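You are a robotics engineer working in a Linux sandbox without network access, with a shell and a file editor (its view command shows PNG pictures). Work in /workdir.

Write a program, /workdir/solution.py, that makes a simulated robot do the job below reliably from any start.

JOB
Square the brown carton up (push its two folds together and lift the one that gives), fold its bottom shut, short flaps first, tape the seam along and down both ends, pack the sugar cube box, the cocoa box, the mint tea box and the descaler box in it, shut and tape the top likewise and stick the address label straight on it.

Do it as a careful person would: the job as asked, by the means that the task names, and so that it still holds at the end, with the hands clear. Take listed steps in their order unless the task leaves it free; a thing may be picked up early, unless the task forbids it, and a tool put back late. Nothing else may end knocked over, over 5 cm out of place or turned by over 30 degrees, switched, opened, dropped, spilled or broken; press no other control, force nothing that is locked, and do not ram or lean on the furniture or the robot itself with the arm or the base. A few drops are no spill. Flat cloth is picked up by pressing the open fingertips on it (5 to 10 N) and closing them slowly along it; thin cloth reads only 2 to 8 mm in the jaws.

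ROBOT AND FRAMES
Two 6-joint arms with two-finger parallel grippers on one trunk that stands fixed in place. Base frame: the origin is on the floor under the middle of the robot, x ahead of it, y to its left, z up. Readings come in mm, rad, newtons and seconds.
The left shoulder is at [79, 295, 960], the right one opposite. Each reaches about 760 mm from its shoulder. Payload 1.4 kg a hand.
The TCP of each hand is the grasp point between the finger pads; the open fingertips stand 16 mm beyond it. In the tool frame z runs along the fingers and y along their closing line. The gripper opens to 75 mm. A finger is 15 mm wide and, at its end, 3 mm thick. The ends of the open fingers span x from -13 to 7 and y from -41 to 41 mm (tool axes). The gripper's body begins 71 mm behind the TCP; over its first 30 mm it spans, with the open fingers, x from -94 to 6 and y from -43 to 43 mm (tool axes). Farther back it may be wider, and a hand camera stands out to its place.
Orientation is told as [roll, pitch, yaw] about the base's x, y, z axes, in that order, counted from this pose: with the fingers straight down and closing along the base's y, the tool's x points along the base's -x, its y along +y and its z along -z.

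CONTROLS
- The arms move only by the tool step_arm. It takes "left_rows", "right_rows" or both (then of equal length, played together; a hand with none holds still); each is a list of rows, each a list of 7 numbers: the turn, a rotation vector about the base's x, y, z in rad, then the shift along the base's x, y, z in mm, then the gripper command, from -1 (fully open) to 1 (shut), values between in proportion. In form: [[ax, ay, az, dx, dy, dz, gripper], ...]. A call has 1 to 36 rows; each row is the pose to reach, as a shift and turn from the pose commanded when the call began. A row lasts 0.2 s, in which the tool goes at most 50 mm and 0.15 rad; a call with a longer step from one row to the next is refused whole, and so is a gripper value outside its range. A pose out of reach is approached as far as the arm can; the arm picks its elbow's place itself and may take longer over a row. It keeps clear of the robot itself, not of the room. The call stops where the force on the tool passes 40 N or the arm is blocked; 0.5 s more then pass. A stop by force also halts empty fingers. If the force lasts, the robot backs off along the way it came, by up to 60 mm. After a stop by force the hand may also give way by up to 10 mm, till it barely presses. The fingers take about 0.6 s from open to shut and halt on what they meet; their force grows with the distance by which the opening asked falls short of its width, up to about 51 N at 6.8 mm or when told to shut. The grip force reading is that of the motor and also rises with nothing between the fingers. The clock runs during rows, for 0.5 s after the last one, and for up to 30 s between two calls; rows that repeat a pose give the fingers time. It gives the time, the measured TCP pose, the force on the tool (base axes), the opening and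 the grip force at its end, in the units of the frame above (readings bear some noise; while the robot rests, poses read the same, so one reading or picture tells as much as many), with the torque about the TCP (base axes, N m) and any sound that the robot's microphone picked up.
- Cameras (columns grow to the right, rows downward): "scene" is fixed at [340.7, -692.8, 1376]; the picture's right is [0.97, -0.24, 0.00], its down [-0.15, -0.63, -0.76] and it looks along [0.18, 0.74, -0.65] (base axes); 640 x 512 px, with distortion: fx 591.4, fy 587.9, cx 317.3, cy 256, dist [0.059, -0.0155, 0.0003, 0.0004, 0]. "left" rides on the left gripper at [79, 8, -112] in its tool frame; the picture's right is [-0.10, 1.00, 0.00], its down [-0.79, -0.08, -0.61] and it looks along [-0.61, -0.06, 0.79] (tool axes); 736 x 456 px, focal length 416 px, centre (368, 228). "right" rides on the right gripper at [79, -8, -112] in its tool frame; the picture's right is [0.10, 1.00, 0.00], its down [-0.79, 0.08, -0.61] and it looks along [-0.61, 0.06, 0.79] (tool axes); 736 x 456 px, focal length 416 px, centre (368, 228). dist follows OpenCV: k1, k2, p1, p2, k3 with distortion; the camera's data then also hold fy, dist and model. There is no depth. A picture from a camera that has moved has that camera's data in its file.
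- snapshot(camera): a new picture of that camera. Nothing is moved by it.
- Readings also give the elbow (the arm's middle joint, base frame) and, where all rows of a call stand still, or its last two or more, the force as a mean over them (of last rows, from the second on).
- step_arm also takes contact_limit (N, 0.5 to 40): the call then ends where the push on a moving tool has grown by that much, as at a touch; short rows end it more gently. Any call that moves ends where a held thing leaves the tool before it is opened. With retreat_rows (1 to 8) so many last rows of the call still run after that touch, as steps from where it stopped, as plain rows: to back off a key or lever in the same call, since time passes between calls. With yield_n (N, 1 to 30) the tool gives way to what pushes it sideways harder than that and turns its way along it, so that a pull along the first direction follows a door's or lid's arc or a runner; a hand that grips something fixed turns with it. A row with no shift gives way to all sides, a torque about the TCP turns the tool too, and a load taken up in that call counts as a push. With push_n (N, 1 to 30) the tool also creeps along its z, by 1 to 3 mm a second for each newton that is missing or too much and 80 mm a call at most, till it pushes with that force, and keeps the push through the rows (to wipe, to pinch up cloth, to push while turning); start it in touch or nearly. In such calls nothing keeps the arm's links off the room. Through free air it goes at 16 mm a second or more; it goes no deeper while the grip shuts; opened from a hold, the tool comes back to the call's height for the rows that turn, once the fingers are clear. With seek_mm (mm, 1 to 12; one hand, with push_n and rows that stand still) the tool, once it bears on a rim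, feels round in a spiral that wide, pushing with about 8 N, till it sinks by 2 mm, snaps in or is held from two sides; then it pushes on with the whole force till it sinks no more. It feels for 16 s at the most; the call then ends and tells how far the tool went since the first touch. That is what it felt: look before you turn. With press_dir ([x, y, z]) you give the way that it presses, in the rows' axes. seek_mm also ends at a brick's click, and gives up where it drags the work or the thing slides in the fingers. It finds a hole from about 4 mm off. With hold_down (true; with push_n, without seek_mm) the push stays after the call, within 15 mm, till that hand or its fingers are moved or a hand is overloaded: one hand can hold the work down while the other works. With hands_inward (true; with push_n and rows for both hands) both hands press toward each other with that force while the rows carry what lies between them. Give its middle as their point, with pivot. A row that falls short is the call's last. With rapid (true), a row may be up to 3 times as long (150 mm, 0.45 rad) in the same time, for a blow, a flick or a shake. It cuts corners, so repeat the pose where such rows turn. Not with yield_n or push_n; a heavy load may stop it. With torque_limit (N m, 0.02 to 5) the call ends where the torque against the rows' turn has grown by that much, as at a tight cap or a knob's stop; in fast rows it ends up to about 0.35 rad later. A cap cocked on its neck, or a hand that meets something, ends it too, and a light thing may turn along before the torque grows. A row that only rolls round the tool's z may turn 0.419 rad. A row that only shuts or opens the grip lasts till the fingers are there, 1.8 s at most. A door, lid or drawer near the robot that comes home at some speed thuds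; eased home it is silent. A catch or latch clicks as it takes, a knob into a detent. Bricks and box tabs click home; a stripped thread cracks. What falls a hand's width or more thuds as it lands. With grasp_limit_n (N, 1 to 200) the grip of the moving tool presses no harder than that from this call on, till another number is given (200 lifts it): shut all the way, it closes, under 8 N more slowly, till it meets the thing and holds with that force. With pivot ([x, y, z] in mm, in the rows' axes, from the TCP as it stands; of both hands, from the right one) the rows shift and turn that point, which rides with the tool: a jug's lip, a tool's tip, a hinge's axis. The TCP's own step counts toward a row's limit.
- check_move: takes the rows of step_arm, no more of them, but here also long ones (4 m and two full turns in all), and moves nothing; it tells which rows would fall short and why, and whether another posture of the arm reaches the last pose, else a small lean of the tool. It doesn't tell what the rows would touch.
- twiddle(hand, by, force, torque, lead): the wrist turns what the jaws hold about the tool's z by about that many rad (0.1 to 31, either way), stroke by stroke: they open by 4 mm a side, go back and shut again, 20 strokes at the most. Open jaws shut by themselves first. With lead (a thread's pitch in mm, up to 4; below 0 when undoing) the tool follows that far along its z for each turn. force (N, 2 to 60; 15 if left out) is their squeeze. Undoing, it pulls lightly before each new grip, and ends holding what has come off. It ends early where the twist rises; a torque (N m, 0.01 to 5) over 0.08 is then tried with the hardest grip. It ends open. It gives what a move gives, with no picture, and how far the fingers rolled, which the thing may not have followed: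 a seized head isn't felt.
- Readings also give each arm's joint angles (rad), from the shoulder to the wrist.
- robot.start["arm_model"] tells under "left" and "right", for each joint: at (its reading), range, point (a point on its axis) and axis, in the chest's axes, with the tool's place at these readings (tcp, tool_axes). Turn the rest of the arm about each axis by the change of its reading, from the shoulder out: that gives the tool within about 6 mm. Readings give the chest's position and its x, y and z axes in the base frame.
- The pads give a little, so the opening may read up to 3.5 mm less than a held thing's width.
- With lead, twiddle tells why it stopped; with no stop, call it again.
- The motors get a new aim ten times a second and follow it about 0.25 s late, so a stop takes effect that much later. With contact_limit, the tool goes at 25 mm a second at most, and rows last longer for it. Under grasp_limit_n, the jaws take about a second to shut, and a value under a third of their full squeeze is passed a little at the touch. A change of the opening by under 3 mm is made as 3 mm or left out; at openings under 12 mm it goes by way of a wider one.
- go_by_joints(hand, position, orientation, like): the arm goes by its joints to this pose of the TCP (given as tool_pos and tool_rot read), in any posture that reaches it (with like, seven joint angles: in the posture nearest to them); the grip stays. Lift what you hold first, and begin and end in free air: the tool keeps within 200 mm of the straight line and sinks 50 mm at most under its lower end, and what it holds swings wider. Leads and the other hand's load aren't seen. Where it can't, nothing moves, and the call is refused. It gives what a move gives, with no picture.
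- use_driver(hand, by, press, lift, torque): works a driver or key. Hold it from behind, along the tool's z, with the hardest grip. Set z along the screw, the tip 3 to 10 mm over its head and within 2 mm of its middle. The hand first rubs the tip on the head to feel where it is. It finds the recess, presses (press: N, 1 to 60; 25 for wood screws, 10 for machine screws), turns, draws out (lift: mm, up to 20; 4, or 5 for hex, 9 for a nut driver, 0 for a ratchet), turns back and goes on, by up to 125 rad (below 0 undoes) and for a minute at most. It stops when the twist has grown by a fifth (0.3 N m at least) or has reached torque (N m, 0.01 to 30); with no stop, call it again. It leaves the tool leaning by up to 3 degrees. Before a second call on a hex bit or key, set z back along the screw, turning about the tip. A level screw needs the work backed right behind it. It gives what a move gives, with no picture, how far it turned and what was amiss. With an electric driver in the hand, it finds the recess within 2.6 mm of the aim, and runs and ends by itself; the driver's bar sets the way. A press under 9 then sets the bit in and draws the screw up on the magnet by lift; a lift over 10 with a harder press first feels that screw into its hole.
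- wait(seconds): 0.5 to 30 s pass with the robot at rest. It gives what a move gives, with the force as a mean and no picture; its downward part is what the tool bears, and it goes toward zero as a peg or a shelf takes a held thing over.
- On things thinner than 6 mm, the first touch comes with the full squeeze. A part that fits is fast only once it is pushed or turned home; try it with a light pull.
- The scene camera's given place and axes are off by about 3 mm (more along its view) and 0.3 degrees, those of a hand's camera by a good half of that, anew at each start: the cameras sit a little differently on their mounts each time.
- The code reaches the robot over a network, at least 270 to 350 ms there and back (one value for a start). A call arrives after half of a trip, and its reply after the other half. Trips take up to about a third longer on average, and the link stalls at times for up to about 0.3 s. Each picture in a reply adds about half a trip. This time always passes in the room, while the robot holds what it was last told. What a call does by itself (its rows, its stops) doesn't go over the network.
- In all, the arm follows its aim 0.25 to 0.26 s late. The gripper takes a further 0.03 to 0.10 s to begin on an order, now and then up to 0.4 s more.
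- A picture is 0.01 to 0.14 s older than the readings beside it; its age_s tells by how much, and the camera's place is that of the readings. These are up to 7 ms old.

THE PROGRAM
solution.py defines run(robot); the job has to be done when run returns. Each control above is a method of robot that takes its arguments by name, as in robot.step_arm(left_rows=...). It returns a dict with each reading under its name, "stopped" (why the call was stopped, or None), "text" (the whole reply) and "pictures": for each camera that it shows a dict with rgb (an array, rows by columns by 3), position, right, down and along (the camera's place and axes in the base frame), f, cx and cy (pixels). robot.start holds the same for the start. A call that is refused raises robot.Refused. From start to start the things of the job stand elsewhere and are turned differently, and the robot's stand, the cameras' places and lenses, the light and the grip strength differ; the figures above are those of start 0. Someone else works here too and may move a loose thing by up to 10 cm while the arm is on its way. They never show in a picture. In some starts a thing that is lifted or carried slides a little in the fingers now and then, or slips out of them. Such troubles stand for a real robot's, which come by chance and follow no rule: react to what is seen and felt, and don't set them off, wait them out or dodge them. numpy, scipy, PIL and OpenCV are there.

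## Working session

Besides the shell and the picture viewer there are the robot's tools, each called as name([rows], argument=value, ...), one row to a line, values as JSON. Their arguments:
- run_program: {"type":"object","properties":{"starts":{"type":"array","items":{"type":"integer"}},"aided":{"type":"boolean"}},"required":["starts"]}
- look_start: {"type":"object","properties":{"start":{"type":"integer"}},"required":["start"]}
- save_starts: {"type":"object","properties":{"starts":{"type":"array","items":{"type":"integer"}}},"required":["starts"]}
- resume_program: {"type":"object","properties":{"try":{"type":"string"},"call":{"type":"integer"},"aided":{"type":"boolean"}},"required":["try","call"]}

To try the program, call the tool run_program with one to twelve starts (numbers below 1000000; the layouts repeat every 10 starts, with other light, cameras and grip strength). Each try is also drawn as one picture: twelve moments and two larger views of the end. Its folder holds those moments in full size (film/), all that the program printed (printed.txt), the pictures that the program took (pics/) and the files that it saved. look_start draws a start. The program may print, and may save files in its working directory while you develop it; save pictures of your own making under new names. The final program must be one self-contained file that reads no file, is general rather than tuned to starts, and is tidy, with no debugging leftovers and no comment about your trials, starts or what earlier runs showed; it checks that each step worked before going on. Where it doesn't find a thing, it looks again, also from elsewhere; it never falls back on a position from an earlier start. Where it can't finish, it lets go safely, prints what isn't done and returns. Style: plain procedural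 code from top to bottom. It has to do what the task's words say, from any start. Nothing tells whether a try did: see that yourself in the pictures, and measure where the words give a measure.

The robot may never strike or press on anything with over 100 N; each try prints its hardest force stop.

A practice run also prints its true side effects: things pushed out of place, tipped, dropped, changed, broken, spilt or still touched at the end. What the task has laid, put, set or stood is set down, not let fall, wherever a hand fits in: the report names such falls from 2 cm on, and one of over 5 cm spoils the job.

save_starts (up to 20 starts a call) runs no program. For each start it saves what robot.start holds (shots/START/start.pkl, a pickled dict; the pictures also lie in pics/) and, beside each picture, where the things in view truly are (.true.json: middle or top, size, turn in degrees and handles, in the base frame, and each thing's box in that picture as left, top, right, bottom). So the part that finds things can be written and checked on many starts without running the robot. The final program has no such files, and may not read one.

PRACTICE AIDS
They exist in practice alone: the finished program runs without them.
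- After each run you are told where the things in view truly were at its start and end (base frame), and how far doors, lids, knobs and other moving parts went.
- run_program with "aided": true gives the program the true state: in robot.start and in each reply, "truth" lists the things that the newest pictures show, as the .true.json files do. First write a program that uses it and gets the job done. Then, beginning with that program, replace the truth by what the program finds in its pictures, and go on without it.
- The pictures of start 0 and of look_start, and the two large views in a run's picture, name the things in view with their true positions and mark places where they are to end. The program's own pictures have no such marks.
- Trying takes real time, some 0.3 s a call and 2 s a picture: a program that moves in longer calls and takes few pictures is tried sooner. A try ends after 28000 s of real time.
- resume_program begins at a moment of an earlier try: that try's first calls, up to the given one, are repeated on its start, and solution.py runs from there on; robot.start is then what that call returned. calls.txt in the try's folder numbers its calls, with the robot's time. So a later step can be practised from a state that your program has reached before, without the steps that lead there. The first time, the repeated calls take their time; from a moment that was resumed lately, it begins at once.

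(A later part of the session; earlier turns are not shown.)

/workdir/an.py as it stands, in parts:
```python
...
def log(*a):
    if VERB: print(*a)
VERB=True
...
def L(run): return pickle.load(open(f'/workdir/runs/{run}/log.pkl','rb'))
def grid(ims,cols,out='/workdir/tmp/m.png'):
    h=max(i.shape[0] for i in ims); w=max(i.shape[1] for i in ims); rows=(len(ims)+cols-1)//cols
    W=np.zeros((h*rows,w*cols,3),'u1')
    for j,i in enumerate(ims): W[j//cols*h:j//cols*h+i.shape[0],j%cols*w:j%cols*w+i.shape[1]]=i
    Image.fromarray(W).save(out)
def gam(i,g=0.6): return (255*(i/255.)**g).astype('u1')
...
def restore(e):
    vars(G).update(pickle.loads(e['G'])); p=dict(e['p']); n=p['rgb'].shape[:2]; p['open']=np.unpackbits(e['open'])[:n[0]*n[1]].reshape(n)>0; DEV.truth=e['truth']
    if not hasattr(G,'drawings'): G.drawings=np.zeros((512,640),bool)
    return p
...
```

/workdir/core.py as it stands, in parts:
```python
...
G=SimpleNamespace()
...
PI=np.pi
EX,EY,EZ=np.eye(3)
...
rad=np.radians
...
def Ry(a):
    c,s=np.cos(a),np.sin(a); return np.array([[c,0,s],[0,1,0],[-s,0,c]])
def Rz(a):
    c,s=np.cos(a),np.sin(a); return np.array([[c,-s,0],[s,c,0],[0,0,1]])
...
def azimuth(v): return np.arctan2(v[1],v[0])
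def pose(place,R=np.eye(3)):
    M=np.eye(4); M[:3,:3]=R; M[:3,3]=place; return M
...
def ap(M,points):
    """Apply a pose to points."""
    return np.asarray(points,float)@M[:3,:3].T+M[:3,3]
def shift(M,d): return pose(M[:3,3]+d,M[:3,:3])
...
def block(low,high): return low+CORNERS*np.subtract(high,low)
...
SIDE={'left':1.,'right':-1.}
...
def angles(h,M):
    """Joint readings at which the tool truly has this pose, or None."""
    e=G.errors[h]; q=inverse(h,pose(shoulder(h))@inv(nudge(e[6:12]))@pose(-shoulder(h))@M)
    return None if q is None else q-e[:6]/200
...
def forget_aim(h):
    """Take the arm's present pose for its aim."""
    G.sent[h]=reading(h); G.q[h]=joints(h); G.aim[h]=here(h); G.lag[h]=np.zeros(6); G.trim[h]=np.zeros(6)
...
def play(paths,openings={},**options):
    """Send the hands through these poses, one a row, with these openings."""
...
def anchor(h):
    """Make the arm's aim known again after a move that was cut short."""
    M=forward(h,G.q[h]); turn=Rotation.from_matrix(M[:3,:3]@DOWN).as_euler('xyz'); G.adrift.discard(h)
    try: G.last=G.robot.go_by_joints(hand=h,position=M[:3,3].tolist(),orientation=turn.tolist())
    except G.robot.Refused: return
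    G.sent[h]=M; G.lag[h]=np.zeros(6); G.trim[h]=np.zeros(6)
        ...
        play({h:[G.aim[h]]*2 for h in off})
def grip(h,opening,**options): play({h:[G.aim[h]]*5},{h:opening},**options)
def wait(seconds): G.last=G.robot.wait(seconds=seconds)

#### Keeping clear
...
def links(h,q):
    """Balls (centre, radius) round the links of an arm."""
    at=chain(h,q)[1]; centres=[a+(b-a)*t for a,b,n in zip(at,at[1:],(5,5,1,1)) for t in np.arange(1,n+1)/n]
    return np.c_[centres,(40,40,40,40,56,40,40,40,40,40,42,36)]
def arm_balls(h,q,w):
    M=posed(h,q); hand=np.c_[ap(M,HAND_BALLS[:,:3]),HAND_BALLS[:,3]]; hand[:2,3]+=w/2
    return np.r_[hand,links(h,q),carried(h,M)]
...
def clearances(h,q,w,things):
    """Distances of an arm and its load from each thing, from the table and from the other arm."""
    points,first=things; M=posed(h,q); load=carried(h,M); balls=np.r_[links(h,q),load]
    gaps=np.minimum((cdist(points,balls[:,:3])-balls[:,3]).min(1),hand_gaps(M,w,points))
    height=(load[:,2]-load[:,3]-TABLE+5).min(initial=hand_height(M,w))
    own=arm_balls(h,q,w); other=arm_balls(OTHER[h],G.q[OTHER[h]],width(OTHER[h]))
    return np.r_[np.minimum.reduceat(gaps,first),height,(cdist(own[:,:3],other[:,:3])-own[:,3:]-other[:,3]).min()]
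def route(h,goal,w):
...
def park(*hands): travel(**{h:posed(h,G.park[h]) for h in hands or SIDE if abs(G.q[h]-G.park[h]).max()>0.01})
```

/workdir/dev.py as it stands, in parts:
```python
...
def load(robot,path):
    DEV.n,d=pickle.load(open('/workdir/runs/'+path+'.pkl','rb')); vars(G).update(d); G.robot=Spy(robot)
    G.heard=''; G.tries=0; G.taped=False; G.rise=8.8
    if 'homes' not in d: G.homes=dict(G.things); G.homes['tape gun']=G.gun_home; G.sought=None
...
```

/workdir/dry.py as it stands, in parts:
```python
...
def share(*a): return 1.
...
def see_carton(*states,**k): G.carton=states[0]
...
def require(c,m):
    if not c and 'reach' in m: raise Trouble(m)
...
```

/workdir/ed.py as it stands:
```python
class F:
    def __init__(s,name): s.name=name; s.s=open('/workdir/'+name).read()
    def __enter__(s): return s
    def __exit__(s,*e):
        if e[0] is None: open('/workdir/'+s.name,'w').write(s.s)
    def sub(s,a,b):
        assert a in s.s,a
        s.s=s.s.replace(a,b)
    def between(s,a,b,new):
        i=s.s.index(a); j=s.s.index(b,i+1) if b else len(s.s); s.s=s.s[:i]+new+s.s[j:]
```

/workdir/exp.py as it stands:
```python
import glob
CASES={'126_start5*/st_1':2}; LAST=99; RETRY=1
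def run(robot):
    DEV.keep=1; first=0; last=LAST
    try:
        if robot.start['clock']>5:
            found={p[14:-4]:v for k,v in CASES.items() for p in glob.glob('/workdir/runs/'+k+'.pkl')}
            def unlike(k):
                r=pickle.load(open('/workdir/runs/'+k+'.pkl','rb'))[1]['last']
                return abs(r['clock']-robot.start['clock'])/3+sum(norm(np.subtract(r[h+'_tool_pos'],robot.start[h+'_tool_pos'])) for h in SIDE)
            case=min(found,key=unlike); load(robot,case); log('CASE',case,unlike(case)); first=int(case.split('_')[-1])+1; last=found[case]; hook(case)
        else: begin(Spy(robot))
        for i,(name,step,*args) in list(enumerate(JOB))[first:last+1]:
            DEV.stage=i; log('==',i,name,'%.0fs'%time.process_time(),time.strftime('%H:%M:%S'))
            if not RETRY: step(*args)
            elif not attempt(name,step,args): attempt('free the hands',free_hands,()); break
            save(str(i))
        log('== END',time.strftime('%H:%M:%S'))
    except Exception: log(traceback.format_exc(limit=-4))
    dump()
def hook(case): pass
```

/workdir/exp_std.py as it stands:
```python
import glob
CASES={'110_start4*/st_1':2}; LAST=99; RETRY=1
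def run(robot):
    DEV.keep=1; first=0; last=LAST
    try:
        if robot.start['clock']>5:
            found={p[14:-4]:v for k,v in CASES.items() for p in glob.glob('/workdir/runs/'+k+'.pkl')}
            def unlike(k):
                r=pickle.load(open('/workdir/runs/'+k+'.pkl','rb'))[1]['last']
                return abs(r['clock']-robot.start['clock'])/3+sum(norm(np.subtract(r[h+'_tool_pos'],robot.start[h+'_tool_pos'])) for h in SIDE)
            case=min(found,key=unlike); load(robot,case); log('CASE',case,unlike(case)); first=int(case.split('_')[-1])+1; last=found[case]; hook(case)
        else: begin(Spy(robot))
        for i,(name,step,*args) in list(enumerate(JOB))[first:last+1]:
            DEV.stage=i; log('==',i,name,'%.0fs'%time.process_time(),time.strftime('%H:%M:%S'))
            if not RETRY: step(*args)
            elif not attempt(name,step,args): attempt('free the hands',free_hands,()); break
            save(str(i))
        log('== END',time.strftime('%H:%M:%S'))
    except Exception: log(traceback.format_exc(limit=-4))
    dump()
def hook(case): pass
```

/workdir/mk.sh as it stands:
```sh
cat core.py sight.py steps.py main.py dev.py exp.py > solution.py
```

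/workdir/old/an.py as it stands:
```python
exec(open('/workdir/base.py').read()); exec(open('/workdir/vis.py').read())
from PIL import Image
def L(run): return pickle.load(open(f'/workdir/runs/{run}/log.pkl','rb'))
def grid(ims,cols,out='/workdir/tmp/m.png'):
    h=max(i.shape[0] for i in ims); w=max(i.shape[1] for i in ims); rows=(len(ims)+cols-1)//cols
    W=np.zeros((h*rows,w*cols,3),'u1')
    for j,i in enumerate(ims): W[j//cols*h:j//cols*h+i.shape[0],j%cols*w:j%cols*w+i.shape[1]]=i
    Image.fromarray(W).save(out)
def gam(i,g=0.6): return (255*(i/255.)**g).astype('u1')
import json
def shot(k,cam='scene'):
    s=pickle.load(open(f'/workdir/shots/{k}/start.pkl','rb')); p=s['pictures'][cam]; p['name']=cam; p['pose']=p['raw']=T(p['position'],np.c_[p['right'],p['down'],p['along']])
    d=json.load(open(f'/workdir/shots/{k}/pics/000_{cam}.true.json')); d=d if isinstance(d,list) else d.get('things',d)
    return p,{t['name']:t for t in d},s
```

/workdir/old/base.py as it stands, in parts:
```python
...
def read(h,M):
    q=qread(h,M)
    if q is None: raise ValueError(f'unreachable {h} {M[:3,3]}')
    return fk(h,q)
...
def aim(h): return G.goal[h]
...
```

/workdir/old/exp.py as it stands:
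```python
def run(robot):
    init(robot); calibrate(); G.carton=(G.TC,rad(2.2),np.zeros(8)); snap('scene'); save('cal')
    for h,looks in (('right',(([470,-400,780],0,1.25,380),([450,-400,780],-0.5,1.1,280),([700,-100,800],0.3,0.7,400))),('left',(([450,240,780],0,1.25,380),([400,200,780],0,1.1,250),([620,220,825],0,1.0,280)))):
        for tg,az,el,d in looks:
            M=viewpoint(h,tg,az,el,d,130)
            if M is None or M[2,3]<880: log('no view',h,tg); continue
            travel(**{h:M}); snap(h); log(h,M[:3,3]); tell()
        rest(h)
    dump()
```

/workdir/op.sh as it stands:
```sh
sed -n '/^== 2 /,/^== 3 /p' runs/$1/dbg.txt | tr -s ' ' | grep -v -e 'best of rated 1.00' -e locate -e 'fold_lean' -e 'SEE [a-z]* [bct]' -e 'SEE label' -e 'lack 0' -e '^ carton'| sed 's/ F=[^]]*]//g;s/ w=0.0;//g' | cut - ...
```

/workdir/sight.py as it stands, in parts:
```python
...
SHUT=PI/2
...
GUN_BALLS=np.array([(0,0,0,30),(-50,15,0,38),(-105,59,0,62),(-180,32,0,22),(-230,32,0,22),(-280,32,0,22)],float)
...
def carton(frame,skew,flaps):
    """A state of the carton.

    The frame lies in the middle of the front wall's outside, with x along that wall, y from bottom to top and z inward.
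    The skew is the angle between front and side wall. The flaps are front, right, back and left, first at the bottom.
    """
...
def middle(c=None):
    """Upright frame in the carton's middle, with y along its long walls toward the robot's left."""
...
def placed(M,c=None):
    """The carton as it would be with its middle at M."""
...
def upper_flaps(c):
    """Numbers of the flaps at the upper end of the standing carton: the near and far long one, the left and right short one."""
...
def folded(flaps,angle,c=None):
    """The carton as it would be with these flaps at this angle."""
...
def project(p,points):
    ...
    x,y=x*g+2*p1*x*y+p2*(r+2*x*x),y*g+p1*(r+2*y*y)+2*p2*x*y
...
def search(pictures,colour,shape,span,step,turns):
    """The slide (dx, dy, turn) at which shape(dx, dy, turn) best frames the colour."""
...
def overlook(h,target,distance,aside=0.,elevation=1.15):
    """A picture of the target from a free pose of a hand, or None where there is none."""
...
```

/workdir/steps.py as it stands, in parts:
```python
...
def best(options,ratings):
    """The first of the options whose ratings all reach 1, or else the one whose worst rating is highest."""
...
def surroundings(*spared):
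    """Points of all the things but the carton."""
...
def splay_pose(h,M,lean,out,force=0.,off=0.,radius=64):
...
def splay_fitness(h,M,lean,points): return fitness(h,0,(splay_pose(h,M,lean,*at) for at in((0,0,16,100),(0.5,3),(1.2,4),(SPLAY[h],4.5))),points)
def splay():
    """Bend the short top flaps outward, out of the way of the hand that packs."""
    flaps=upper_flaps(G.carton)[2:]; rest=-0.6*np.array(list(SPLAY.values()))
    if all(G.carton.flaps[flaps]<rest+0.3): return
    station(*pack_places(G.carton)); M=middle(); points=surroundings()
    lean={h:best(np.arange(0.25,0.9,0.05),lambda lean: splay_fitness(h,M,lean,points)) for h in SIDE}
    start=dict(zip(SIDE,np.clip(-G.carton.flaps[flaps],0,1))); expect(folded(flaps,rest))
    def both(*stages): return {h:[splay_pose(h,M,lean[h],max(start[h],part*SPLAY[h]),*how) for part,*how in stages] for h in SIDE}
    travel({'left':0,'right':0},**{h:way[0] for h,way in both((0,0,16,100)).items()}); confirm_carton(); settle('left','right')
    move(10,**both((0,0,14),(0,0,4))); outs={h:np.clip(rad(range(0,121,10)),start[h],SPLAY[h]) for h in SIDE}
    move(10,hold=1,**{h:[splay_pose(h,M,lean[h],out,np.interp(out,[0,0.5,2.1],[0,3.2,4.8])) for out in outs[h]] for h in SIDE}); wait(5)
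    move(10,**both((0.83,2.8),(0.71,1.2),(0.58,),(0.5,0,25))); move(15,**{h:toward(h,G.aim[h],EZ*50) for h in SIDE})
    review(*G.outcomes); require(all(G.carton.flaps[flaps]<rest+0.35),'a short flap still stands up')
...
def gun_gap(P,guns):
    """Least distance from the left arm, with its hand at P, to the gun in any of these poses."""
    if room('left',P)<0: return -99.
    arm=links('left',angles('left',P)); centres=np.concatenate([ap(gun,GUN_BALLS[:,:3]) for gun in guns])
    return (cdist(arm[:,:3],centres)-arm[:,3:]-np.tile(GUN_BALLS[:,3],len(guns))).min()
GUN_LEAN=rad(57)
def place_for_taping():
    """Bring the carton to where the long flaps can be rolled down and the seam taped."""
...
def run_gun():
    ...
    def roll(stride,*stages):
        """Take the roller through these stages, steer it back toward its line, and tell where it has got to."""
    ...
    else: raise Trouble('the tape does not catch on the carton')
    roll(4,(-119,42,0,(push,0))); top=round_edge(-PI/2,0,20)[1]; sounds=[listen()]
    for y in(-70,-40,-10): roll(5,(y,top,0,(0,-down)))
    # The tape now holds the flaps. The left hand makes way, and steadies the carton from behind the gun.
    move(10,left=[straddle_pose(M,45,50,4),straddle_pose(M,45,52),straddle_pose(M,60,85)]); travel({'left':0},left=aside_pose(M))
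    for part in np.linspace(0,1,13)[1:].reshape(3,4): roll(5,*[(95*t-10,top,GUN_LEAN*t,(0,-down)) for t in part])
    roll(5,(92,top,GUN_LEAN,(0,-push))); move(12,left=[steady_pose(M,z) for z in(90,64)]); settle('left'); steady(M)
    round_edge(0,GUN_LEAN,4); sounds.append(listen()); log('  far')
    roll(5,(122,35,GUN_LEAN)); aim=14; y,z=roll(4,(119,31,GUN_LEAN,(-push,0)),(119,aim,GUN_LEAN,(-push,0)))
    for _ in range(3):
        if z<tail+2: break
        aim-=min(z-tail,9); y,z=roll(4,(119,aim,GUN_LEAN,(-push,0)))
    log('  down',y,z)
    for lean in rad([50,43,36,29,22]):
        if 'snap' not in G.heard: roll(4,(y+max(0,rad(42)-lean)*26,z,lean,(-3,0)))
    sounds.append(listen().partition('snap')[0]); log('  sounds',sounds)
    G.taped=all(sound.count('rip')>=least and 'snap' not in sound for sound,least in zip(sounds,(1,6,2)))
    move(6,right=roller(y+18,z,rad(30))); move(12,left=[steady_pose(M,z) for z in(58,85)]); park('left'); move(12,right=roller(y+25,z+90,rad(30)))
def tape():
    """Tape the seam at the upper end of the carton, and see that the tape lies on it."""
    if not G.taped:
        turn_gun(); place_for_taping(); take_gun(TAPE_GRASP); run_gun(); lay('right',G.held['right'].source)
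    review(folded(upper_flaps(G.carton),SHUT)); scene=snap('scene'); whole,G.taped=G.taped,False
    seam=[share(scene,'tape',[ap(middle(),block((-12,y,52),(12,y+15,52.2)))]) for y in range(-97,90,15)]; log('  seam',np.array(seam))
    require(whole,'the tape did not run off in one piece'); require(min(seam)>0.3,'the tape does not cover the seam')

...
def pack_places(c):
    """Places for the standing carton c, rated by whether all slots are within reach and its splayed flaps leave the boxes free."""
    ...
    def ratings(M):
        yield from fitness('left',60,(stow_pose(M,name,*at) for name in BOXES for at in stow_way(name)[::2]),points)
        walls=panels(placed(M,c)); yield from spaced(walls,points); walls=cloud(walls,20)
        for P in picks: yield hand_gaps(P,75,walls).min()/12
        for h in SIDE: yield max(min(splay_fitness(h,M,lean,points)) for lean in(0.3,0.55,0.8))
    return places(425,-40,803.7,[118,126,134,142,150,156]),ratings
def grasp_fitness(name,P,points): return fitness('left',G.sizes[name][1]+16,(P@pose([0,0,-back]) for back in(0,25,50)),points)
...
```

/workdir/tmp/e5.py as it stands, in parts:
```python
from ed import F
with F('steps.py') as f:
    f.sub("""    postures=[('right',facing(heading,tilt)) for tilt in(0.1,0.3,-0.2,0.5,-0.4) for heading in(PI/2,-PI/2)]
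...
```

```bash
cd /workdir && python3 - <<'EOF'
from ed import F
with F('core.py') as f:
    f.sub("def arm_balls(h,q,w):",'''def balls_gap(a,b): return (cdist(a[:,:3],b[:,:3])-a[:,3:]-b[:,3]).min()
def arm_balls(h,q,w):''')
    f.sub("height,(cdist(own[:,:3],other[:,:3])-own[:,3:]-other[:,3]).min()]","height,balls_gap(own,other)]")
    f.sub("def grip(h,opening,**options): play({h:[G.aim[h]]*5},{h:opening},**options)",'''def grip(h,opening,**options):
    try: play({h:[G.aim[h]]*5},{h:opening},**options)
    except Trouble: anchor(h); play({h:[G.aim[h]]*5},{h:opening},**options)''')
with F('steps.py') as f:
    f.sub("def splay():",'''def splay_leans(M,points):
    """How far each hand leans to splay its flap, and how well that will do. The wrists come close to each other."""
    options=np.arange(0.25,0.9,0.1); rated={h:[min(1,*splay_fitness(h,M,lean,points)) for lean in options] for h in SIDE}
    def ratings(pair):
        yield from(rated[h][k] for h,k in zip(SIDE,pair))
        arms=[angles(h,splay_pose(h,M,options[k],0,0,16,100)) for h,k in zip(SIDE,pair)]
        if all(q is not None for q in arms): yield (balls_gap(*map(links,SIDE,arms))-14-6*G.tries)/14
    pair=best(sorted(product(range(len(options)),repeat=2),key=sum),ratings)
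    return dict(zip(SIDE,options[list(pair)])),min(ratings(pair))
def splay():''')
    f.sub("""M=middle(); points=surroundings()
    lean={h:best(np.arange(0.25,0.9,0.05),lambda lean: splay_fitness(h,M,lean,points)) for h in SIDE}
""","""M=middle(); lean,_=splay_leans(M,surroundings())
""")
    f.sub("""        for h in SIDE: yield max(min(splay_fitness(h,M,lean,points)) for lean in(0.3,0.55,0.8))
""","""        yield splay_leans(M,points)[1]
""")
    f.sub("""    arm=links('left',angles('left',P)); centres=np.concatenate([ap(gun,GUN_BALLS[:,:3]) for gun in guns])
    return (cdist(arm[:,:3],centres)-arm[:,3:]-np.tile(GUN_BALLS[:,3],len(guns))).min()
""","""    return min(balls_gap(links('left',angles('left',P)),np.c_[ap(gun,GUN_BALLS[:,:3]),GUN_BALLS[:,3]]) for gun in guns)
""")
EOF
cat > t2.py <<'EOF'
exec(open('an.py').read()); VERB=False
import glob,time
for f in sorted(glob.glob('runs/126_start5*/st_10.pkl')+glob.glob('runs/110_start4[137]/st_10.pkl')):
    DEV.n,d=pickle.load(open(f,'rb')); vars(G).update(d); points=surroundings(); G.tries=0; t=time.time()
    options,ratings=pack_places(placed(shift(middle(),-EZ*24.5)@pose([0,0,0],Ry(PI/2)))); M=best(options,ratings); r=np.array(list(ratings(M)))
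    print(f[5:17],M[:2,3].round(),round(np.degrees(azimuth(M[:3,1]))),'%.2f@%d/%d'%(r.min(),r.argmin(),len(r)),splay_leans(M,points),'%.0fs'%(time.time()-t))
    if '53' in f: print(splay_leans(pose([378,-102,803.7],Rz(rad(134-90))),points))
EOF
python3 t2.py | sed 's/np.float64//g' | sed -E 's/([0-9]\.[0-9]{2})[0-9]+/\1/g'; sed -n '/^== 10 /,/^== 12 /p' runs/126_start53/dbg.txt | grep -e 'best of' -e 'SEE carton' -e drag -e '^==' -e TROUBLE | cut -c1-150;  sed -n '/^== 12 /,$p' runs/126_start53/dbg.txt | grep -e 'best of' | head -3
```

```text
110_start43/ [425. -40.] 156 1.00@44/45 ({'left': (0.25), 'right': (0.64)}, 1) 2s
110_start47/ [410. -55.] 150 0.98@44/45 ({'left': (0.25), 'right': (0.44)}, (0.98)) 2s
126_start50/ [425. -40.] 134 1.00@44/45 ({'left': (0.25), 'right': (0.35)}, 1) 1s
126_start52/ [425. -40.] 118 1.00@44/45 ({'left': (0.25), 'right': (0.25)}, 1) 0s
126_start53/ [ 380. -100.] 134 1.00@44/45 ({'left': (0.35), 'right': (0.25)}, 1) 4s
({'left': (0.35), 'right': (0.25)}, 1)
126_start54/ [410. -55.] 156 1.00@44/45 ({'left': (0.25), 'right': (0.54)}, 1) 4s
126_start55/ [425. -40.] 150 1.00@44/45 ({'left': (0.25), 'right': (0.54)}, 1) 1s
126_start56/ [425. -40.] 142 1.00@44/45 ({'left': (0.25), 'right': (0.44)}, 1) 1s
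126_start58/ [425. -40.] 118 1.00@44/45 ({'left': (0.25), 'right': (0.35)}, 1) 0s
126_start59/ [425. -40.] 150 1.00@44/45 ({'left': (0.25), 'right': (0.64)}, 1) 1s
== 10 lay the carton down 88s 11:59:44
  best of rated 1.00 @14 tumble.<locals>.holdable
  best of rated 1.00 @1 shove_postures.<locals>.<lambda>
  best of rated 1.00 @1 shove_postures.<locals>.on_the_way
  best of rated 1.00 @1 shove_postures.<locals>.<lambda>
  best of rated 0.79 @2 shove_postures.<locals>.on_the_way
  SEE carton [ 476. -111.  877.] 145 sk 88 [90 90 90 90  0  0  0  0] err [ 2.4 -5.8  0.5] -0.0 true sk 88 [ 90 100  91 100   1   0   0   0] tilt 0
  SEE carton [499. -78. 877.] 89 sk 88 [90 90 90 90  0  0  0  0]
  best of rated 0.33 @21 tumble.<locals>.ratings
  SEE carton [499. -78. 877.] 89 sk 88 [90 90 90 90  0  0  0  0] err [ 2.5 -6.2  0.6] -0.3 true sk 88 [ 90 100  90  90   0   0   0   0] tilt 0
  SEE carton [477. -39. 828.] 91 sk 87 [90 90 90 90  0  0  0  0]
== 11 stand the carton up 96s 12:00:36
  best of rated 1.00 @5 pack_places.<locals>.ratings
  best of rated 1.00 @1 stand_up.<locals>.<lambda>
  best of rated 1.00 @1 shove_postures.<locals>.<lambda>
  best of rated 0.50 @1 shove_postures.<locals>.on_the_way
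  best of rated 1.00 @1 shove_postures.<locals>.<lambda>
  best of rated 1.00 @1 shove_postures.<locals>.on_the_way
  SEE carton [477. -39. 828.] 91 sk 87 [90 90 90 90  0  0  0  0] err [ 3.3 -5.7 -0.5] 0.1 true sk 88 [90 90 90 90  1  0  1  0] tilt 0
  SEE carton [499. -54. 828.] 124 sk 87 [90 90 90 90  0  0  0  0]
  best of rated 1.00 @1 stand_up.<locals>.<lambda>
  SEE carton [499. -54. 828.] 124 sk 87 [90 90 90 90  0  0  0  0] err [ 3.9 -4.9 -0.5] 0.0 true sk 88 [90 98 90 90  1  0  1  0] tilt 0
  SEE carton [ 378. -102.  804.] 134 sk 88 [90 90 90 90  1  0  2  0]
== 12 splay the short top flaps 108s 12:01:31
  best of rated 1.00 @1 splay.<locals>.<lambda>
  best of rated 1.00 @1 splay.<locals>.<lambda>
  best of rated 1.00 @1 splay.<locals>.<lambda>
```

```bash
cd /workdir && cp exp_std.py exp.py; sed -i "s#^CASES=.*#CASES={'126_start51/st_8':8}; LAST=99; RETRY=0#" exp.py
cat >> exp.py <<'EOF'
def hook(case):
    G.last=G.robot.start
    for h in SIDE: forget_aim(h); anchor(h)
    see_carton(folded(upper_flaps(G.carton),SHUT)); M=middle()
    for h in SIDE:
        p=overlook(h,ap(M,[0,108*SIDE[h],20]),230,0,0.7); park(h)
EOF
sh mk.sh; sed -n '/^== 9 /,/^TROUBLE/p' runs/126_start51/dbg.txt | tail -42 | tr -s ' ' | sed 's/ F=[^]]*]//g' | cut -c1-170
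```

```text
#242 t=660 R [ 316.3 74.4 1068.8] e=[ 5.1 0.7 35. ] w=21.8; 
 roll [ 5.6 101.5 60.2] 2
#243 t=661 R [ 309.1 75. 1067.7] e=[ 5.2 -0.4 31.8] w=21.8; 
 roll [ 1.5 106.9 59.7] 1
#244 t=663 R [ 302.2 78.2 1064.1] e=[ 3. -0. 28.1] w=21.8; 
 roll [ -1.1 119.2 51.1] 2
 far
#245 t=664 R [ 297.8 83.7 1050. ] e=[ 0.6 -1.1 7.6] w=21.8; 
 roll [ 3. 122.4 40.5] 0
#246 t=668 R [ 302.2 78.1 1028.9] e=[-15.7 17.6 12.6] w=21.8; ['heard: rip']
 roll [ -1.1 112.7 22.6] 1
#247 t=670 R [ 302.1 78.4 1021. ] e=[-16.3 17.5 13.9] w=21.8; 
 roll [ -0.3 113.1 14.6] 1
#248 t=671 R [ 302.4 78.1 1012.9] e=[-16. 17.2 14.5] w=21.8; 
 roll [ -0.2 112.5 6.6] 1
 down 112.51032946537663 6.620956515616712
#249 t=674 R [ 316.9 67.9 1031.2] e=[-12.6 13. 2.7] w=21.8; 
 roll [ 1.5 112.8 7.4] 0
#250 t=677 R [ 330.7 54.3 1048.7] e=[-13.3 12. 4.9] w=21.8; 
 roll [ 2.4 112.7 10.3] -1
#251 t=679 R [ 343.3 42.1 1060.6] e=[-13.7 12. 3.5] w=21.8; ['heard: snap']
 roll [ 0.6 114.1 11.3] -2
 sounds [' rip, rip rip', ' rip rip rip rip, rip rip, rip rip, rip', ' rip ']
#252 t=681 R [ 348.5 38.1 1068.9] e=[ 1.9 -2.4 4.7] w=21.8; 
#253 t=684 L [539.1 -58.6 954.3] e=[-2. -1.5 -9.4] w=0.0; 
#254 t=690 L [239.5 519.2 998.4] e=[ 3.4 0.6 -4.5] w=0.0; 
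#255 t=692 R [ 341. 42.6 1158.9] e=[-0.1 -2.3 4.8] w=21.8; 
 route right 4 192 lack 1 
#256 t=711 R [ 460.1 -288.2 1045. ] e=[-32.8 151.3 229.3] w=21.8; 
#257 t=715 R [ 501. -437.3 822.7] e=[-0.5 -2.9 5.7] w=21.8; 
#258 t=717 R [ 501.8 -437.3 798.5] e=[ 0.6 -2.8 6.5] w=21.8; 
#259 t=718 R [ 500.3 -432.9 792. ] e=[-1.2 1.8 -0. ] w=21.8; 
#260 t=719 R [ 502.2 -434. 792.6] e=[0.7 0.6 0.6] w=21.8; 
#261 t=721 R [ 510.1 -433.5 785.1] e=[ 9.3 1.2 10. ] w=21.8; 
#262 t=722 R [ 508.7 -434.3 774.7] e=[7.6 0.4 2.6] w=21.8; 
#263 t=724 R [ 507.5 -435.6 772.9] e=[ 6.4 -1. 0.8] w=49.9; 
#264 t=726 R [ 501.2 -431.9 834.3] e=[-0.5 2.9 -7.7] w=49.9; 
#265 t=730 R [ 234.1 -530.6 1008.3] e=[-0.4 -1.9 -1.5] w=49.9; 
 carton ['scene'] [ 0.4 -5.5] [ 3.4 -0.1] seen 1.00 agree 0.94 doubt 0.3 cover 52581
 SEE carton [493. -98. 877.] 145 sk 87 [90 90 90 90 0 0 0 0]
 seam [1. 1. 1. 1. 1. 1. 1. 1. 1. 1. 1. 1. 1.]
TROUBLE the tape did not run off in one piece [('tape', 1169)]
```

resume_program(try="126_start51", call=265, aided=true)

```text
start 51: the program ran to its end; ended at 754 s after 9 calls; force stops 0; side effects: none; picture: runs/135_start51/film.png
truly, at the start (base frame, mm): sugar cube box middle [404.0, 217.0, 768.0], turned -25.0 degrees; brown carton inside top [485.0, 19.0, 828.0], turned -111.0 degrees; cocoa box middle [395.0, 318.0, 770.0], turned 11.0 degrees; mint tea box middle [541.0, 225.0, 770.0], turned 28.0 degrees; descaler box middle [549.0, 333.0, 765.0], turned -4.0 degrees; address label middle [646.0, 282.0, 825.0], turned -89.0 degrees; brown carton back bottom flap middle [390.0, -106.0, 761.0], turned to 0.0 degrees (shut 90.0, open 0.0); brown carton right bottom flap middle [383.0, -135.0, 754.0], turned to -0.0 degrees (shut 90.0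, open 0.0); brown carton front bottom flap middle [443.0, 34.0, 752.0], turned to 0.0 degrees (shut 90.0, open 0.0); brown carton left bottom flap middle [458.0, 61.0, 758.0], turned to 0.0 degrees (shut 90.0, open 0.0); brown carton back wall middle [473.0, -137.0, 761.0], turned to 178.0 degrees (shut 90.0, open 0.0); brown carton right wall middle [463.0, -166.0, 754.0], turned to 2.0 degrees (shut 90.0, open 0.0); brown carton left wall middle [537.0, 31.0, 758.0], turned to 2.0 degrees (shut 90.0, open 0.0); brown carton back top flap middle [556.0, -169.0, 761.0], turned to 0.0 degrees (shut 90.0, open 0.0); brown carton right top flap middle [542.0, -196.0, 754.0], turned to -0.0 degrees (shut 90.0, open 0.0); brown carton front top flap middle [610.0, -29.0, 752.0], turned to 0.0 degrees (shut 90.0, open 0.0)
truly, at the end (base frame, mm): brown carton middle [445.0, -158.0, 876.0], turned -36.0 degrees; sugar cube box middle [404.0, 217.0, 768.0], turned -25.0 degrees; brown carton inside top [490.0, -96.0, 921.0], turned -36.0 degrees; cocoa box middle [395.0, 318.0, 770.0], turned 11.0 degrees; mint tea box middle [541.0, 225.0, 770.0], turned 28.0 degrees; descaler box middle [549.0, 333.0, 765.0], turned -4.0 degrees; address label middle [646.0, 282.0, 825.0], turned -89.0 degrees; teal t-shirt middle [488.0, 592.0, 799.0], its own corners (two of the hem, then the upper outer ends) [[495.0, 500.0, 758.0], [470.0, 603.0, 757.0], [612.0, 512.0, 767.0], [428.0, 525.0, 756.0]], the middle of its top edge [519.0, 701.0, 759.0], 12% lying open; kit crate middle [510.0, 601.0, 792.0], turned 0.0 degrees; red tape gun middle [524.0, -386.0, 779.0], turned 50.0 degrees
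truly, parts that move: brown carton back bottom flap turns from 90 (shut) to 0 (open) degrees: 0 at the start, 0 to 90.5 on the way, 90.5 at the end; brown carton right bottom flap turns from 90 (shut) to 0 (open) degrees: -0 at the start, -0 to 162.4 on the way, 98.8 at the end; brown carton front bottom flap turns from 90 (shut) to 0 (open) degrees: 0 at the start, -0.5 to 90.5 on the way, 90.4 at the end; brown carton left bottom flap turns from 90 (shut) to 0 (open) degrees: 0 at the start, 0 to 161.5 on the way, 98.3 at the end; brown carton back wall turns from 90 (shut) to 0 (open) degrees: 178 at the start, 45 to 178 on the way, 92.6 at the end; brown carton right wall turns from 90 (shut) to 0 (open) degrees: 2 at the start, 2 to 135 on the way, 87.4 at the end; brown carton left wall turns from 90 (shut) to 0 (open) degrees: 2 at the start, 2 to 135 on the way, 87.4 at the end; brown carton back top flap turns from 90 (shut) to 0 (open) degrees: 0 at the start, 0 to 1.9 on the way, 1.8 at the end
```

```bash
cd /workdir && cat > t3.py <<'EOF'
exec(open('an.py').read()); import sys
E=[e for e in L(sys.argv[1]) if e['p']['name']!='scene']; ims=[]
for e in E:
    p=restore(e); M=middle(); im=gam(p['rgb'])
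    for s in(1,-1):
        for z in(52,32,12,-8):
            a,b=project(p,ap(M,[[-40,108*s,z],[-30,108*s,z]])); cv2.line(im,a.astype(int).tolist(),b.astype(int).tolist(),(0,255,0),1)
        print(p['name'],s,np.array([share(p,'tape',[ap(M,block((-12,108*s,z),(12,108.2*s,z+6)))]) for z in range(44,-20,-6)]))
    ims.append(im)
grid(ims,2)
EOF
python3 t3.py 135_start51
```

```text
left 1 [0.9 1.  1.  0.6 0.  0.  0.  0.  0.  0.  0. ]
left -1 [0.  0.  0.  0.  0.  0.  0.  0.3 0.9 1.  0.7]
right 1 [0. 0. 0. 0. 0. 0. 0. 0. 0. 0. 0.]
right -1 [0.8 0.7 0.6 0.4 0.1 0.  0.  0.  0.  0.  0. ]
```

View /workdir/tmp/m.png

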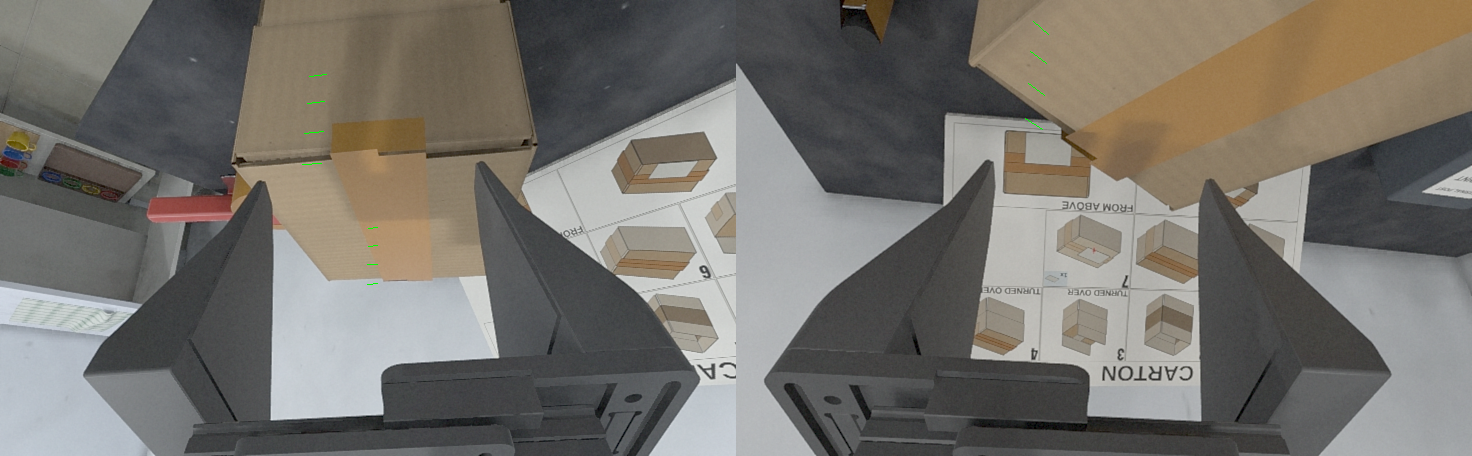

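```bash
cd /workdir && cat > t4.py <<'EOF'
import re,glob,sys
import numpy as np
for f in sorted(glob.glob(sys.argv[1]+'/dbg.txt')):
    lines=open(f).read().split('\n'); out=None
    for i,l in enumerate(lines):
        if l.startswith('  straddle'): out=[]; heard=''
        if out is None: continue
        if l.startswith('#') and 'heard' in l: heard+='*'*l.count('rip')+'S'*l.count('snap')
        if l.startswith('  roll'):
            x,y,z=map(float,re.search(r'\[(.*)\]',l).group(1).split()); out.append((y,z,heard)); heard=''
        if l.startswith('  sounds'):
            n=0; s=''
            for y,z,h in out:
                n+=h.count('*')
                if y>95 and (h or z<50): s+=f' ({y:.0f},{z:.0f}){h}'
            print(f[5:16],'z0 %.0f'%out[0][1],'n',n,s); out=None
EOF
python3 t4.py 'runs/126*'
```

```text
126_start50 z0 6 n 15  (114,49) (122,40) (110,22)** (109,13) (109,8)* (110,8) (110,12)S
126_start50 z0 8 n 15  (115,49) (122,38) (111,21)* (110,11)* (110,6) (110,7) (111,9) (114,11)S
126_start51 z0 3 n 14  (122,40) (113,23)* (113,15) (112,7) (113,7) (113,10) (114,11)S
126_start52 z0 9 n 15  (125,41) (114,21)** (115,11) (115,7) (115,10) (115,11) (117,14)S
126_start52 z0 4 n 16  (124,37) (125,36) (119,18)** (119,10)* (119,5) (120,6) (120,7)S
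126_start53 z0 5 n 14  (118,48) (124,34) (107,16)* (107,7) (107,3) (107,5) (110,6)S
126_start53 z0 7 n 14  (124,40) (109,20)** (109,10) (109,6) (109,6) (109,9) (112,11)S
126_start54 z0 7 n 14  (124,45) (123,38) (110,21)** (110,10)* (111,7) (110,7) (110,10) (113,12)S
126_start54 z0 7 n 14  (118,49) (121,43) (114,22)* (113,11)* (113,-0)*S
126_start55 z0 4 n 13  (119,50) (126,38) (112,20)* (111,12) (112,6) (112,7) (113,10) (114,9)S
126_start55 z0 2 n 15  (121,48)* (125,38) (115,19)** (114,11) (114,6) (116,5) (116,8) (119,9)S
126_start55 z0 4 n 16  (123,43) (125,36) (119,20)** (119,11) (118,7) (119,10)* (120,8) (123,11)S
126_start56 z0 6 n 16  (115,49) (121,39) (111,21)** (112,10) (111,6)* (112,8) (112,10) (114,12)S
126_start56 z0 5 n 17  (115,54)* (122,38) (116,21)** (115,13) (115,6)* (116,7) (116,8) (118,11)S
126_start58 z0 6 n 16  (118,46) (121,35) (110,17)* (110,9)* (110,4) (110,3) (111,4) (112,6)S
126_start58 z0 8 n 16  (98,62)* (120,44) (121,40) (114,22)* (114,13)* (114,6) (115,8) (115,11) (117,12)S
126_start59 z0 6 n 15  (121,34) (122,42) (113,20)** (113,10) (113,5)* (114,5) (115,7) (116,8)S
126_start59 z0 9 n 17  (98,56)* (121,41) (123,39) (116,24)** (117,15) (117,6)* (118,8)* (117,11) (120,12)S
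```

```bash
cd /workdir && cat > t5.py <<'EOF'
exec(open('an.py').read()); import sys,glob
ims=[]
for f in sorted(glob.glob('runs/126_start5*/log.pkl')):
    E=pickle.load(open(f,'rb'))
    for stage in(9,21):
        S=[e for e in E if e['stage']==stage and e['p']['name']=='scene']
        if not S: continue
        p=restore(S[-1]); M=middle()
        if G.carton.flaps[upper_flaps(G.carton)[0]]!=SHUT: continue
        print(f[5:16],stage,np.array([share(p,'tape',[ap(M,block((-12,-108,z),(12,-108.2,z+6)))]) for z in range(44,-20,-6)]))
        pix=project(p,ap(M,[[(x,-108,z) for x in np.arange(-60,60,0.75)] for z in np.arange(70,-50,-0.75)])).astype('f4')
        ims.append(gam(cv2.remap(p['rgb'],pix[...,0],pix[...,1],cv2.INTER_LINEAR)))
grid(ims,8)
EOF
python3 t5.py
```

```text
126_start50 9 [1.  1.  1.  1.  1.  0.9 0.8 0.7 0.7 0.6 0.5]
126_start50 21 [0.9 1.  1.  1.  1.  0.9 0.9 0.8 0.8 0.7 0.7]
126_start51 9 [0.9 1.  1.  1.  1.  1.  1.  1.  1.  1.  0.5]
126_start52 9 [0.5 0.2 0.2 0.1 0.3 0.3 0.2 0.1 0.  0.  0. ]
126_start52 21 [0.9 0.9 0.8 0.6 0.5 0.3 0.3 0.1 0.  0.  0. ]
126_start53 9 [0.4 0.3 0.5 0.5 0.2 0.  0.  0.  0.  0.  0. ]
126_start54 9 [0.4 0.1 0.  0.  0.  0.  0.  0.  0.  0.  0. ]
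126_start54 21 [0.4 0.  0.  0.  0.  0.2 0.4 0.6 0.8 1.  1. ]
126_start55 9 [0.8 1.  1.  1.  1.  1.  1.  1.  1.  1.  0.3]
126_start55 21 [1. 1. 1. 1. 1. 1. 1. 1. 1. 1. 1.]
126_start56 9 [0.3 0.1 0.  0.  0.  0.  0.  0.  0.1 0.2 0.1]
126_start56 21 [0.8 0.9 0.8 0.8 0.8 0.9 0.9 0.8 0.8 0.7 0.7]
126_start58 9 [0.5 0.2 0.  0.  0.  0.1 0.3 0.4 0.6 0.6 0.5]
126_start58 21 [1.  0.9 0.9 0.7 0.6 0.5 0.4 0.6 0.5 0.5 0.4]
126_start59 9 [0.5 0.5 0.5 0.7 0.7 0.8 0.9 1.  1.  0.9 0.4]
126_start59 21 [1. 1. 1. 1. 1. 1. 1. 1. 1. 1. 1.]
```

View /workdir/tmp/m.png

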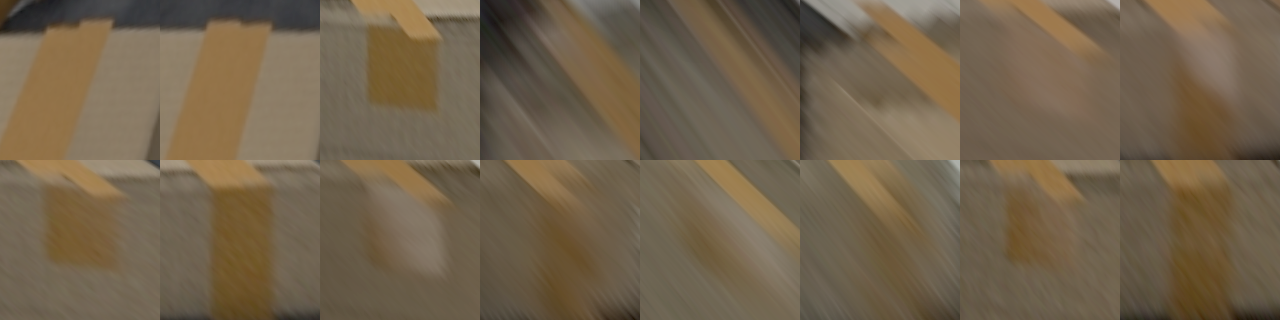

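```bash
cd /workdir && python3 - <<'EOF'
from ed import F
with F('steps.py') as f:
    f.sub("""    roll(5,(122,35,GUN_LEAN)); aim=14; y,z=roll(4,(119,31,GUN_LEAN,(-push,0)),(119,aim,GUN_LEAN,(-push,0)))
    for _ in range(3):
        if z<tail+2: break
        aim-=min(z-tail,9); y,z=roll(4,(119,aim,GUN_LEAN,(-push,0)))
""","""    roll(5,(122,35,GUN_LEAN)); aim=14; y,z=roll(4,(119,31,GUN_LEAN,(-push,0)),(119,aim,GUN_LEAN,(-push,0)))
    for _ in range(5):
        if z<GUN_END+2 or 'snap' in G.heard: break
        aim-=min(z-GUN_END,10); y,z=roll(4,(119,aim,GUN_LEAN,(-push,0)))
""")
    f.sub("GUN_LEAN=rad(57)\n","# How far the gun leans as it runs down the far end, and how low its roller gets there.\nGUN_LEAN,GUN_END=rad(57),-10\n")
    f.sub("def tape():",'''def far_tail():
    """How far the left camera sees the tape go down the carton's far end."""
    M=middle(); p=overlook('left',ap(M,[0,108,20]),230,0,0.7); require(p is not None,'the end of the carton cannot be looked at'); park()
    strips=[share(p,'tape',[ap(M,block((-12,108,z),(12,108.2,z+4)))]) for z in range(44,-30,-4)]; log('  tail',np.array(strips))
    return 4+4*np.sum(np.greater(strips,0.4))
def tape():''')
    f.sub("log('  seam',np.array(seam))\n","log('  seam',np.array(seam)); log('  far tail',far_tail())\n")
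EOF
cp exp_std.py exp.py; sed -i "s#^CASES=.*#CASES={'126_start5*/st_8':9}; LAST=99; RETRY=0#" exp.py; sh mk.sh; grep SAVED runs/126_start5[0249]/dbg.txt | grep -e ' 8 call'
```

```text
runs/126_start50/dbg.txt:SAVED 8 call 201
runs/126_start52/dbg.txt:SAVED 8 call 206
runs/126_start54/dbg.txt:SAVED 8 call 205
runs/126_start59/dbg.txt:SAVED 8 call 239
```

resume_program(try="126_start51", call=192, aided=true)

```text
start 51: the program ran to its end; ended at 737 s after 77 calls; force stops 0; side effects: none; picture: runs/136_start51/film.png
truly, at the start (base frame, mm): sugar cube box middle [404.0, 217.0, 768.0], turned -25.0 degrees; brown carton inside top [485.0, 19.0, 828.0], turned -111.0 degrees; cocoa box middle [395.0, 318.0, 770.0], turned 11.0 degrees; mint tea box middle [541.0, 225.0, 770.0], turned 28.0 degrees; descaler box middle [549.0, 333.0, 765.0], turned -4.0 degrees; address label middle [646.0, 282.0, 825.0], turned -89.0 degrees; brown carton back bottom flap middle [390.0, -106.0, 761.0], turned to 0.0 degrees (shut 90.0, open 0.0); brown carton right bottom flap middle [383.0, -135.0, 754.0], turned to -0.0 degrees (shut 90.0, open 0.0); brown carton front bottom flap middle [443.0, 34.0, 752.0], turned to 0.0 degrees (shut 90.0, open 0.0); brown carton left bottom flap middle [458.0, 61.0, 758.0], turned to 0.0 degrees (shut 90.0, open 0.0); brown carton back wall middle [473.0, -137.0, 761.0], turned to 178.0 degrees (shut 90.0, open 0.0); brown carton right wall middle [463.0, -166.0, 754.0], turned to 2.0 degrees (shut 90.0, open 0.0); brown carton left wall middle [537.0, 31.0, 758.0], turned to 2.0 degrees (shut 90.0, open 0.0); brown carton back top flap middle [556.0, -169.0, 761.0], turned to 0.0 degrees (shut 90.0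, open 0.0); brown carton right top flap middle [542.0, -196.0, 754.0], turned to -0.0 degrees (shut 90.0, open 0.0); brown carton front top flap middle [610.0, -29.0, 752.0], turned to 0.0 degrees (shut 90.0, open 0.0)
truly, at the end (base frame, mm): brown carton middle [444.0, -157.0, 876.0], turned -36.0 degrees; sugar cube box middle [404.0, 217.0, 768.0], turned -25.0 degrees; brown carton inside top [489.0, -95.0, 921.0], turned -36.0 degrees; cocoa box middle [395.0, 318.0, 770.0], turned 11.0 degrees; mint tea box middle [541.0, 225.0, 770.0], turned 28.0 degrees; descaler box middle [549.0, 333.0, 765.0], turned -4.0 degrees; address label middle [646.0, 282.0, 825.0], turned -89.0 degrees; teal t-shirt middle [488.0, 592.0, 799.0], its own corners (two of the hem, then the upper outer ends) [[495.0, 500.0, 758.0], [470.0, 603.0, 757.0], [612.0, 512.0, 767.0], [428.0, 525.0, 756.0]], the middle of its top edge [519.0, 701.0, 759.0], 12% lying open; kit crate middle [510.0, 601.0, 792.0], turned 0.0 degrees; red tape gun middle [525.0, -383.0, 779.0], turned 49.0 degrees
truly, parts that move: brown carton back bottom flap turns from 90 (shut) to 0 (open) degrees: 0 at the start, 0 to 90.5 on the way, 90.5 at the end; brown carton right bottom flap turns from 90 (shut) to 0 (open) degrees: -0 at the start, -0 to 162.4 on the way, 98.8 at the end; brown carton front bottom flap turns from 90 (shut) to 0 (open) degrees: 0 at the start, -0.5 to 90.5 on the way, 90.4 at the end; brown carton left bottom flap turns from 90 (shut) to 0 (open) degrees: 0 at the start, 0 to 161.5 on the way, 98.3 at the end; brown carton back wall turns from 90 (shut) to 0 (open) degrees: 178 at the start, 45 to 178 on the way, 92.6 at the end; brown carton right wall turns from 90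 (shut) to 0 (open) degrees: 2 at the start, 2 to 135 on the way, 87.4 at the end; brown carton left wall turns from 90 (shut) to 0 (open) degrees: 2 at the start, 2 to 135 on the way, 87.4 at the end; brown carton back top flap turns from 90 (shut) to 0 (open) degrees: 0 at the start, 0 to 0.9 on the way, 0.9 at the end
```

```bash
cd /workdir && python3 t4.py 'runs/136*'; grep -A3 'seam \[' runs/136*/dbg.txt | cut -c1-150;  grep 'tail' runs/136*/dbg.txt; tail -5 runs/136*/dbg.txt | cut -c1-200; python3 t3.py 136_start51 | tail -2
```

```text
136_start51 z0 5 n 14  (123,40) (113,22)* (113,13) (113,3) (113,-6) (113,-11) (114,-10) (114,-7) (116,-5)S
  seam [1. 1. 1. 1. 1. 1. 1. 1. 1. 1. 1. 1. 1.]
#267 t=732 L [363.6  -4.  985.2] e=[-3.1 -7.2  2. ] F=[-3.5  3.1 -1.7] w=74.9; 
#269 t=737 L [ 238.   517.2 1002.1] e=[ 2.  -1.4 -0.8] F=[ 2.1  1.5 -0.3] w=74.9; 
  tail [1.  1.  1.  1.  0.9 0.1 0.  0.  0.  0.  0.  0.  0.  0.  0.  0.  0.  0.  0. ]
  tail [1.  1.  1.  1.  0.9 0.1 0.  0.  0.  0.  0.  0.  0.  0.  0.  0.  0.  0.  0. ]
  far tail 24
  File "solution.py", line 21, in require
    if not condition: raise Trouble(complaint)
                      ^^^^^^^^^^^^^^^^^^^^^^^^
<run_path>.Trouble: the tape did not run off in one piece

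left 1 [1.  1.  1.  0.7 0.  0.  0.  0.  0.  0.  0. ]
left -1 [0.  0.  0.  0.  0.  0.  0.3 0.9 1.  1.  0.9]
```

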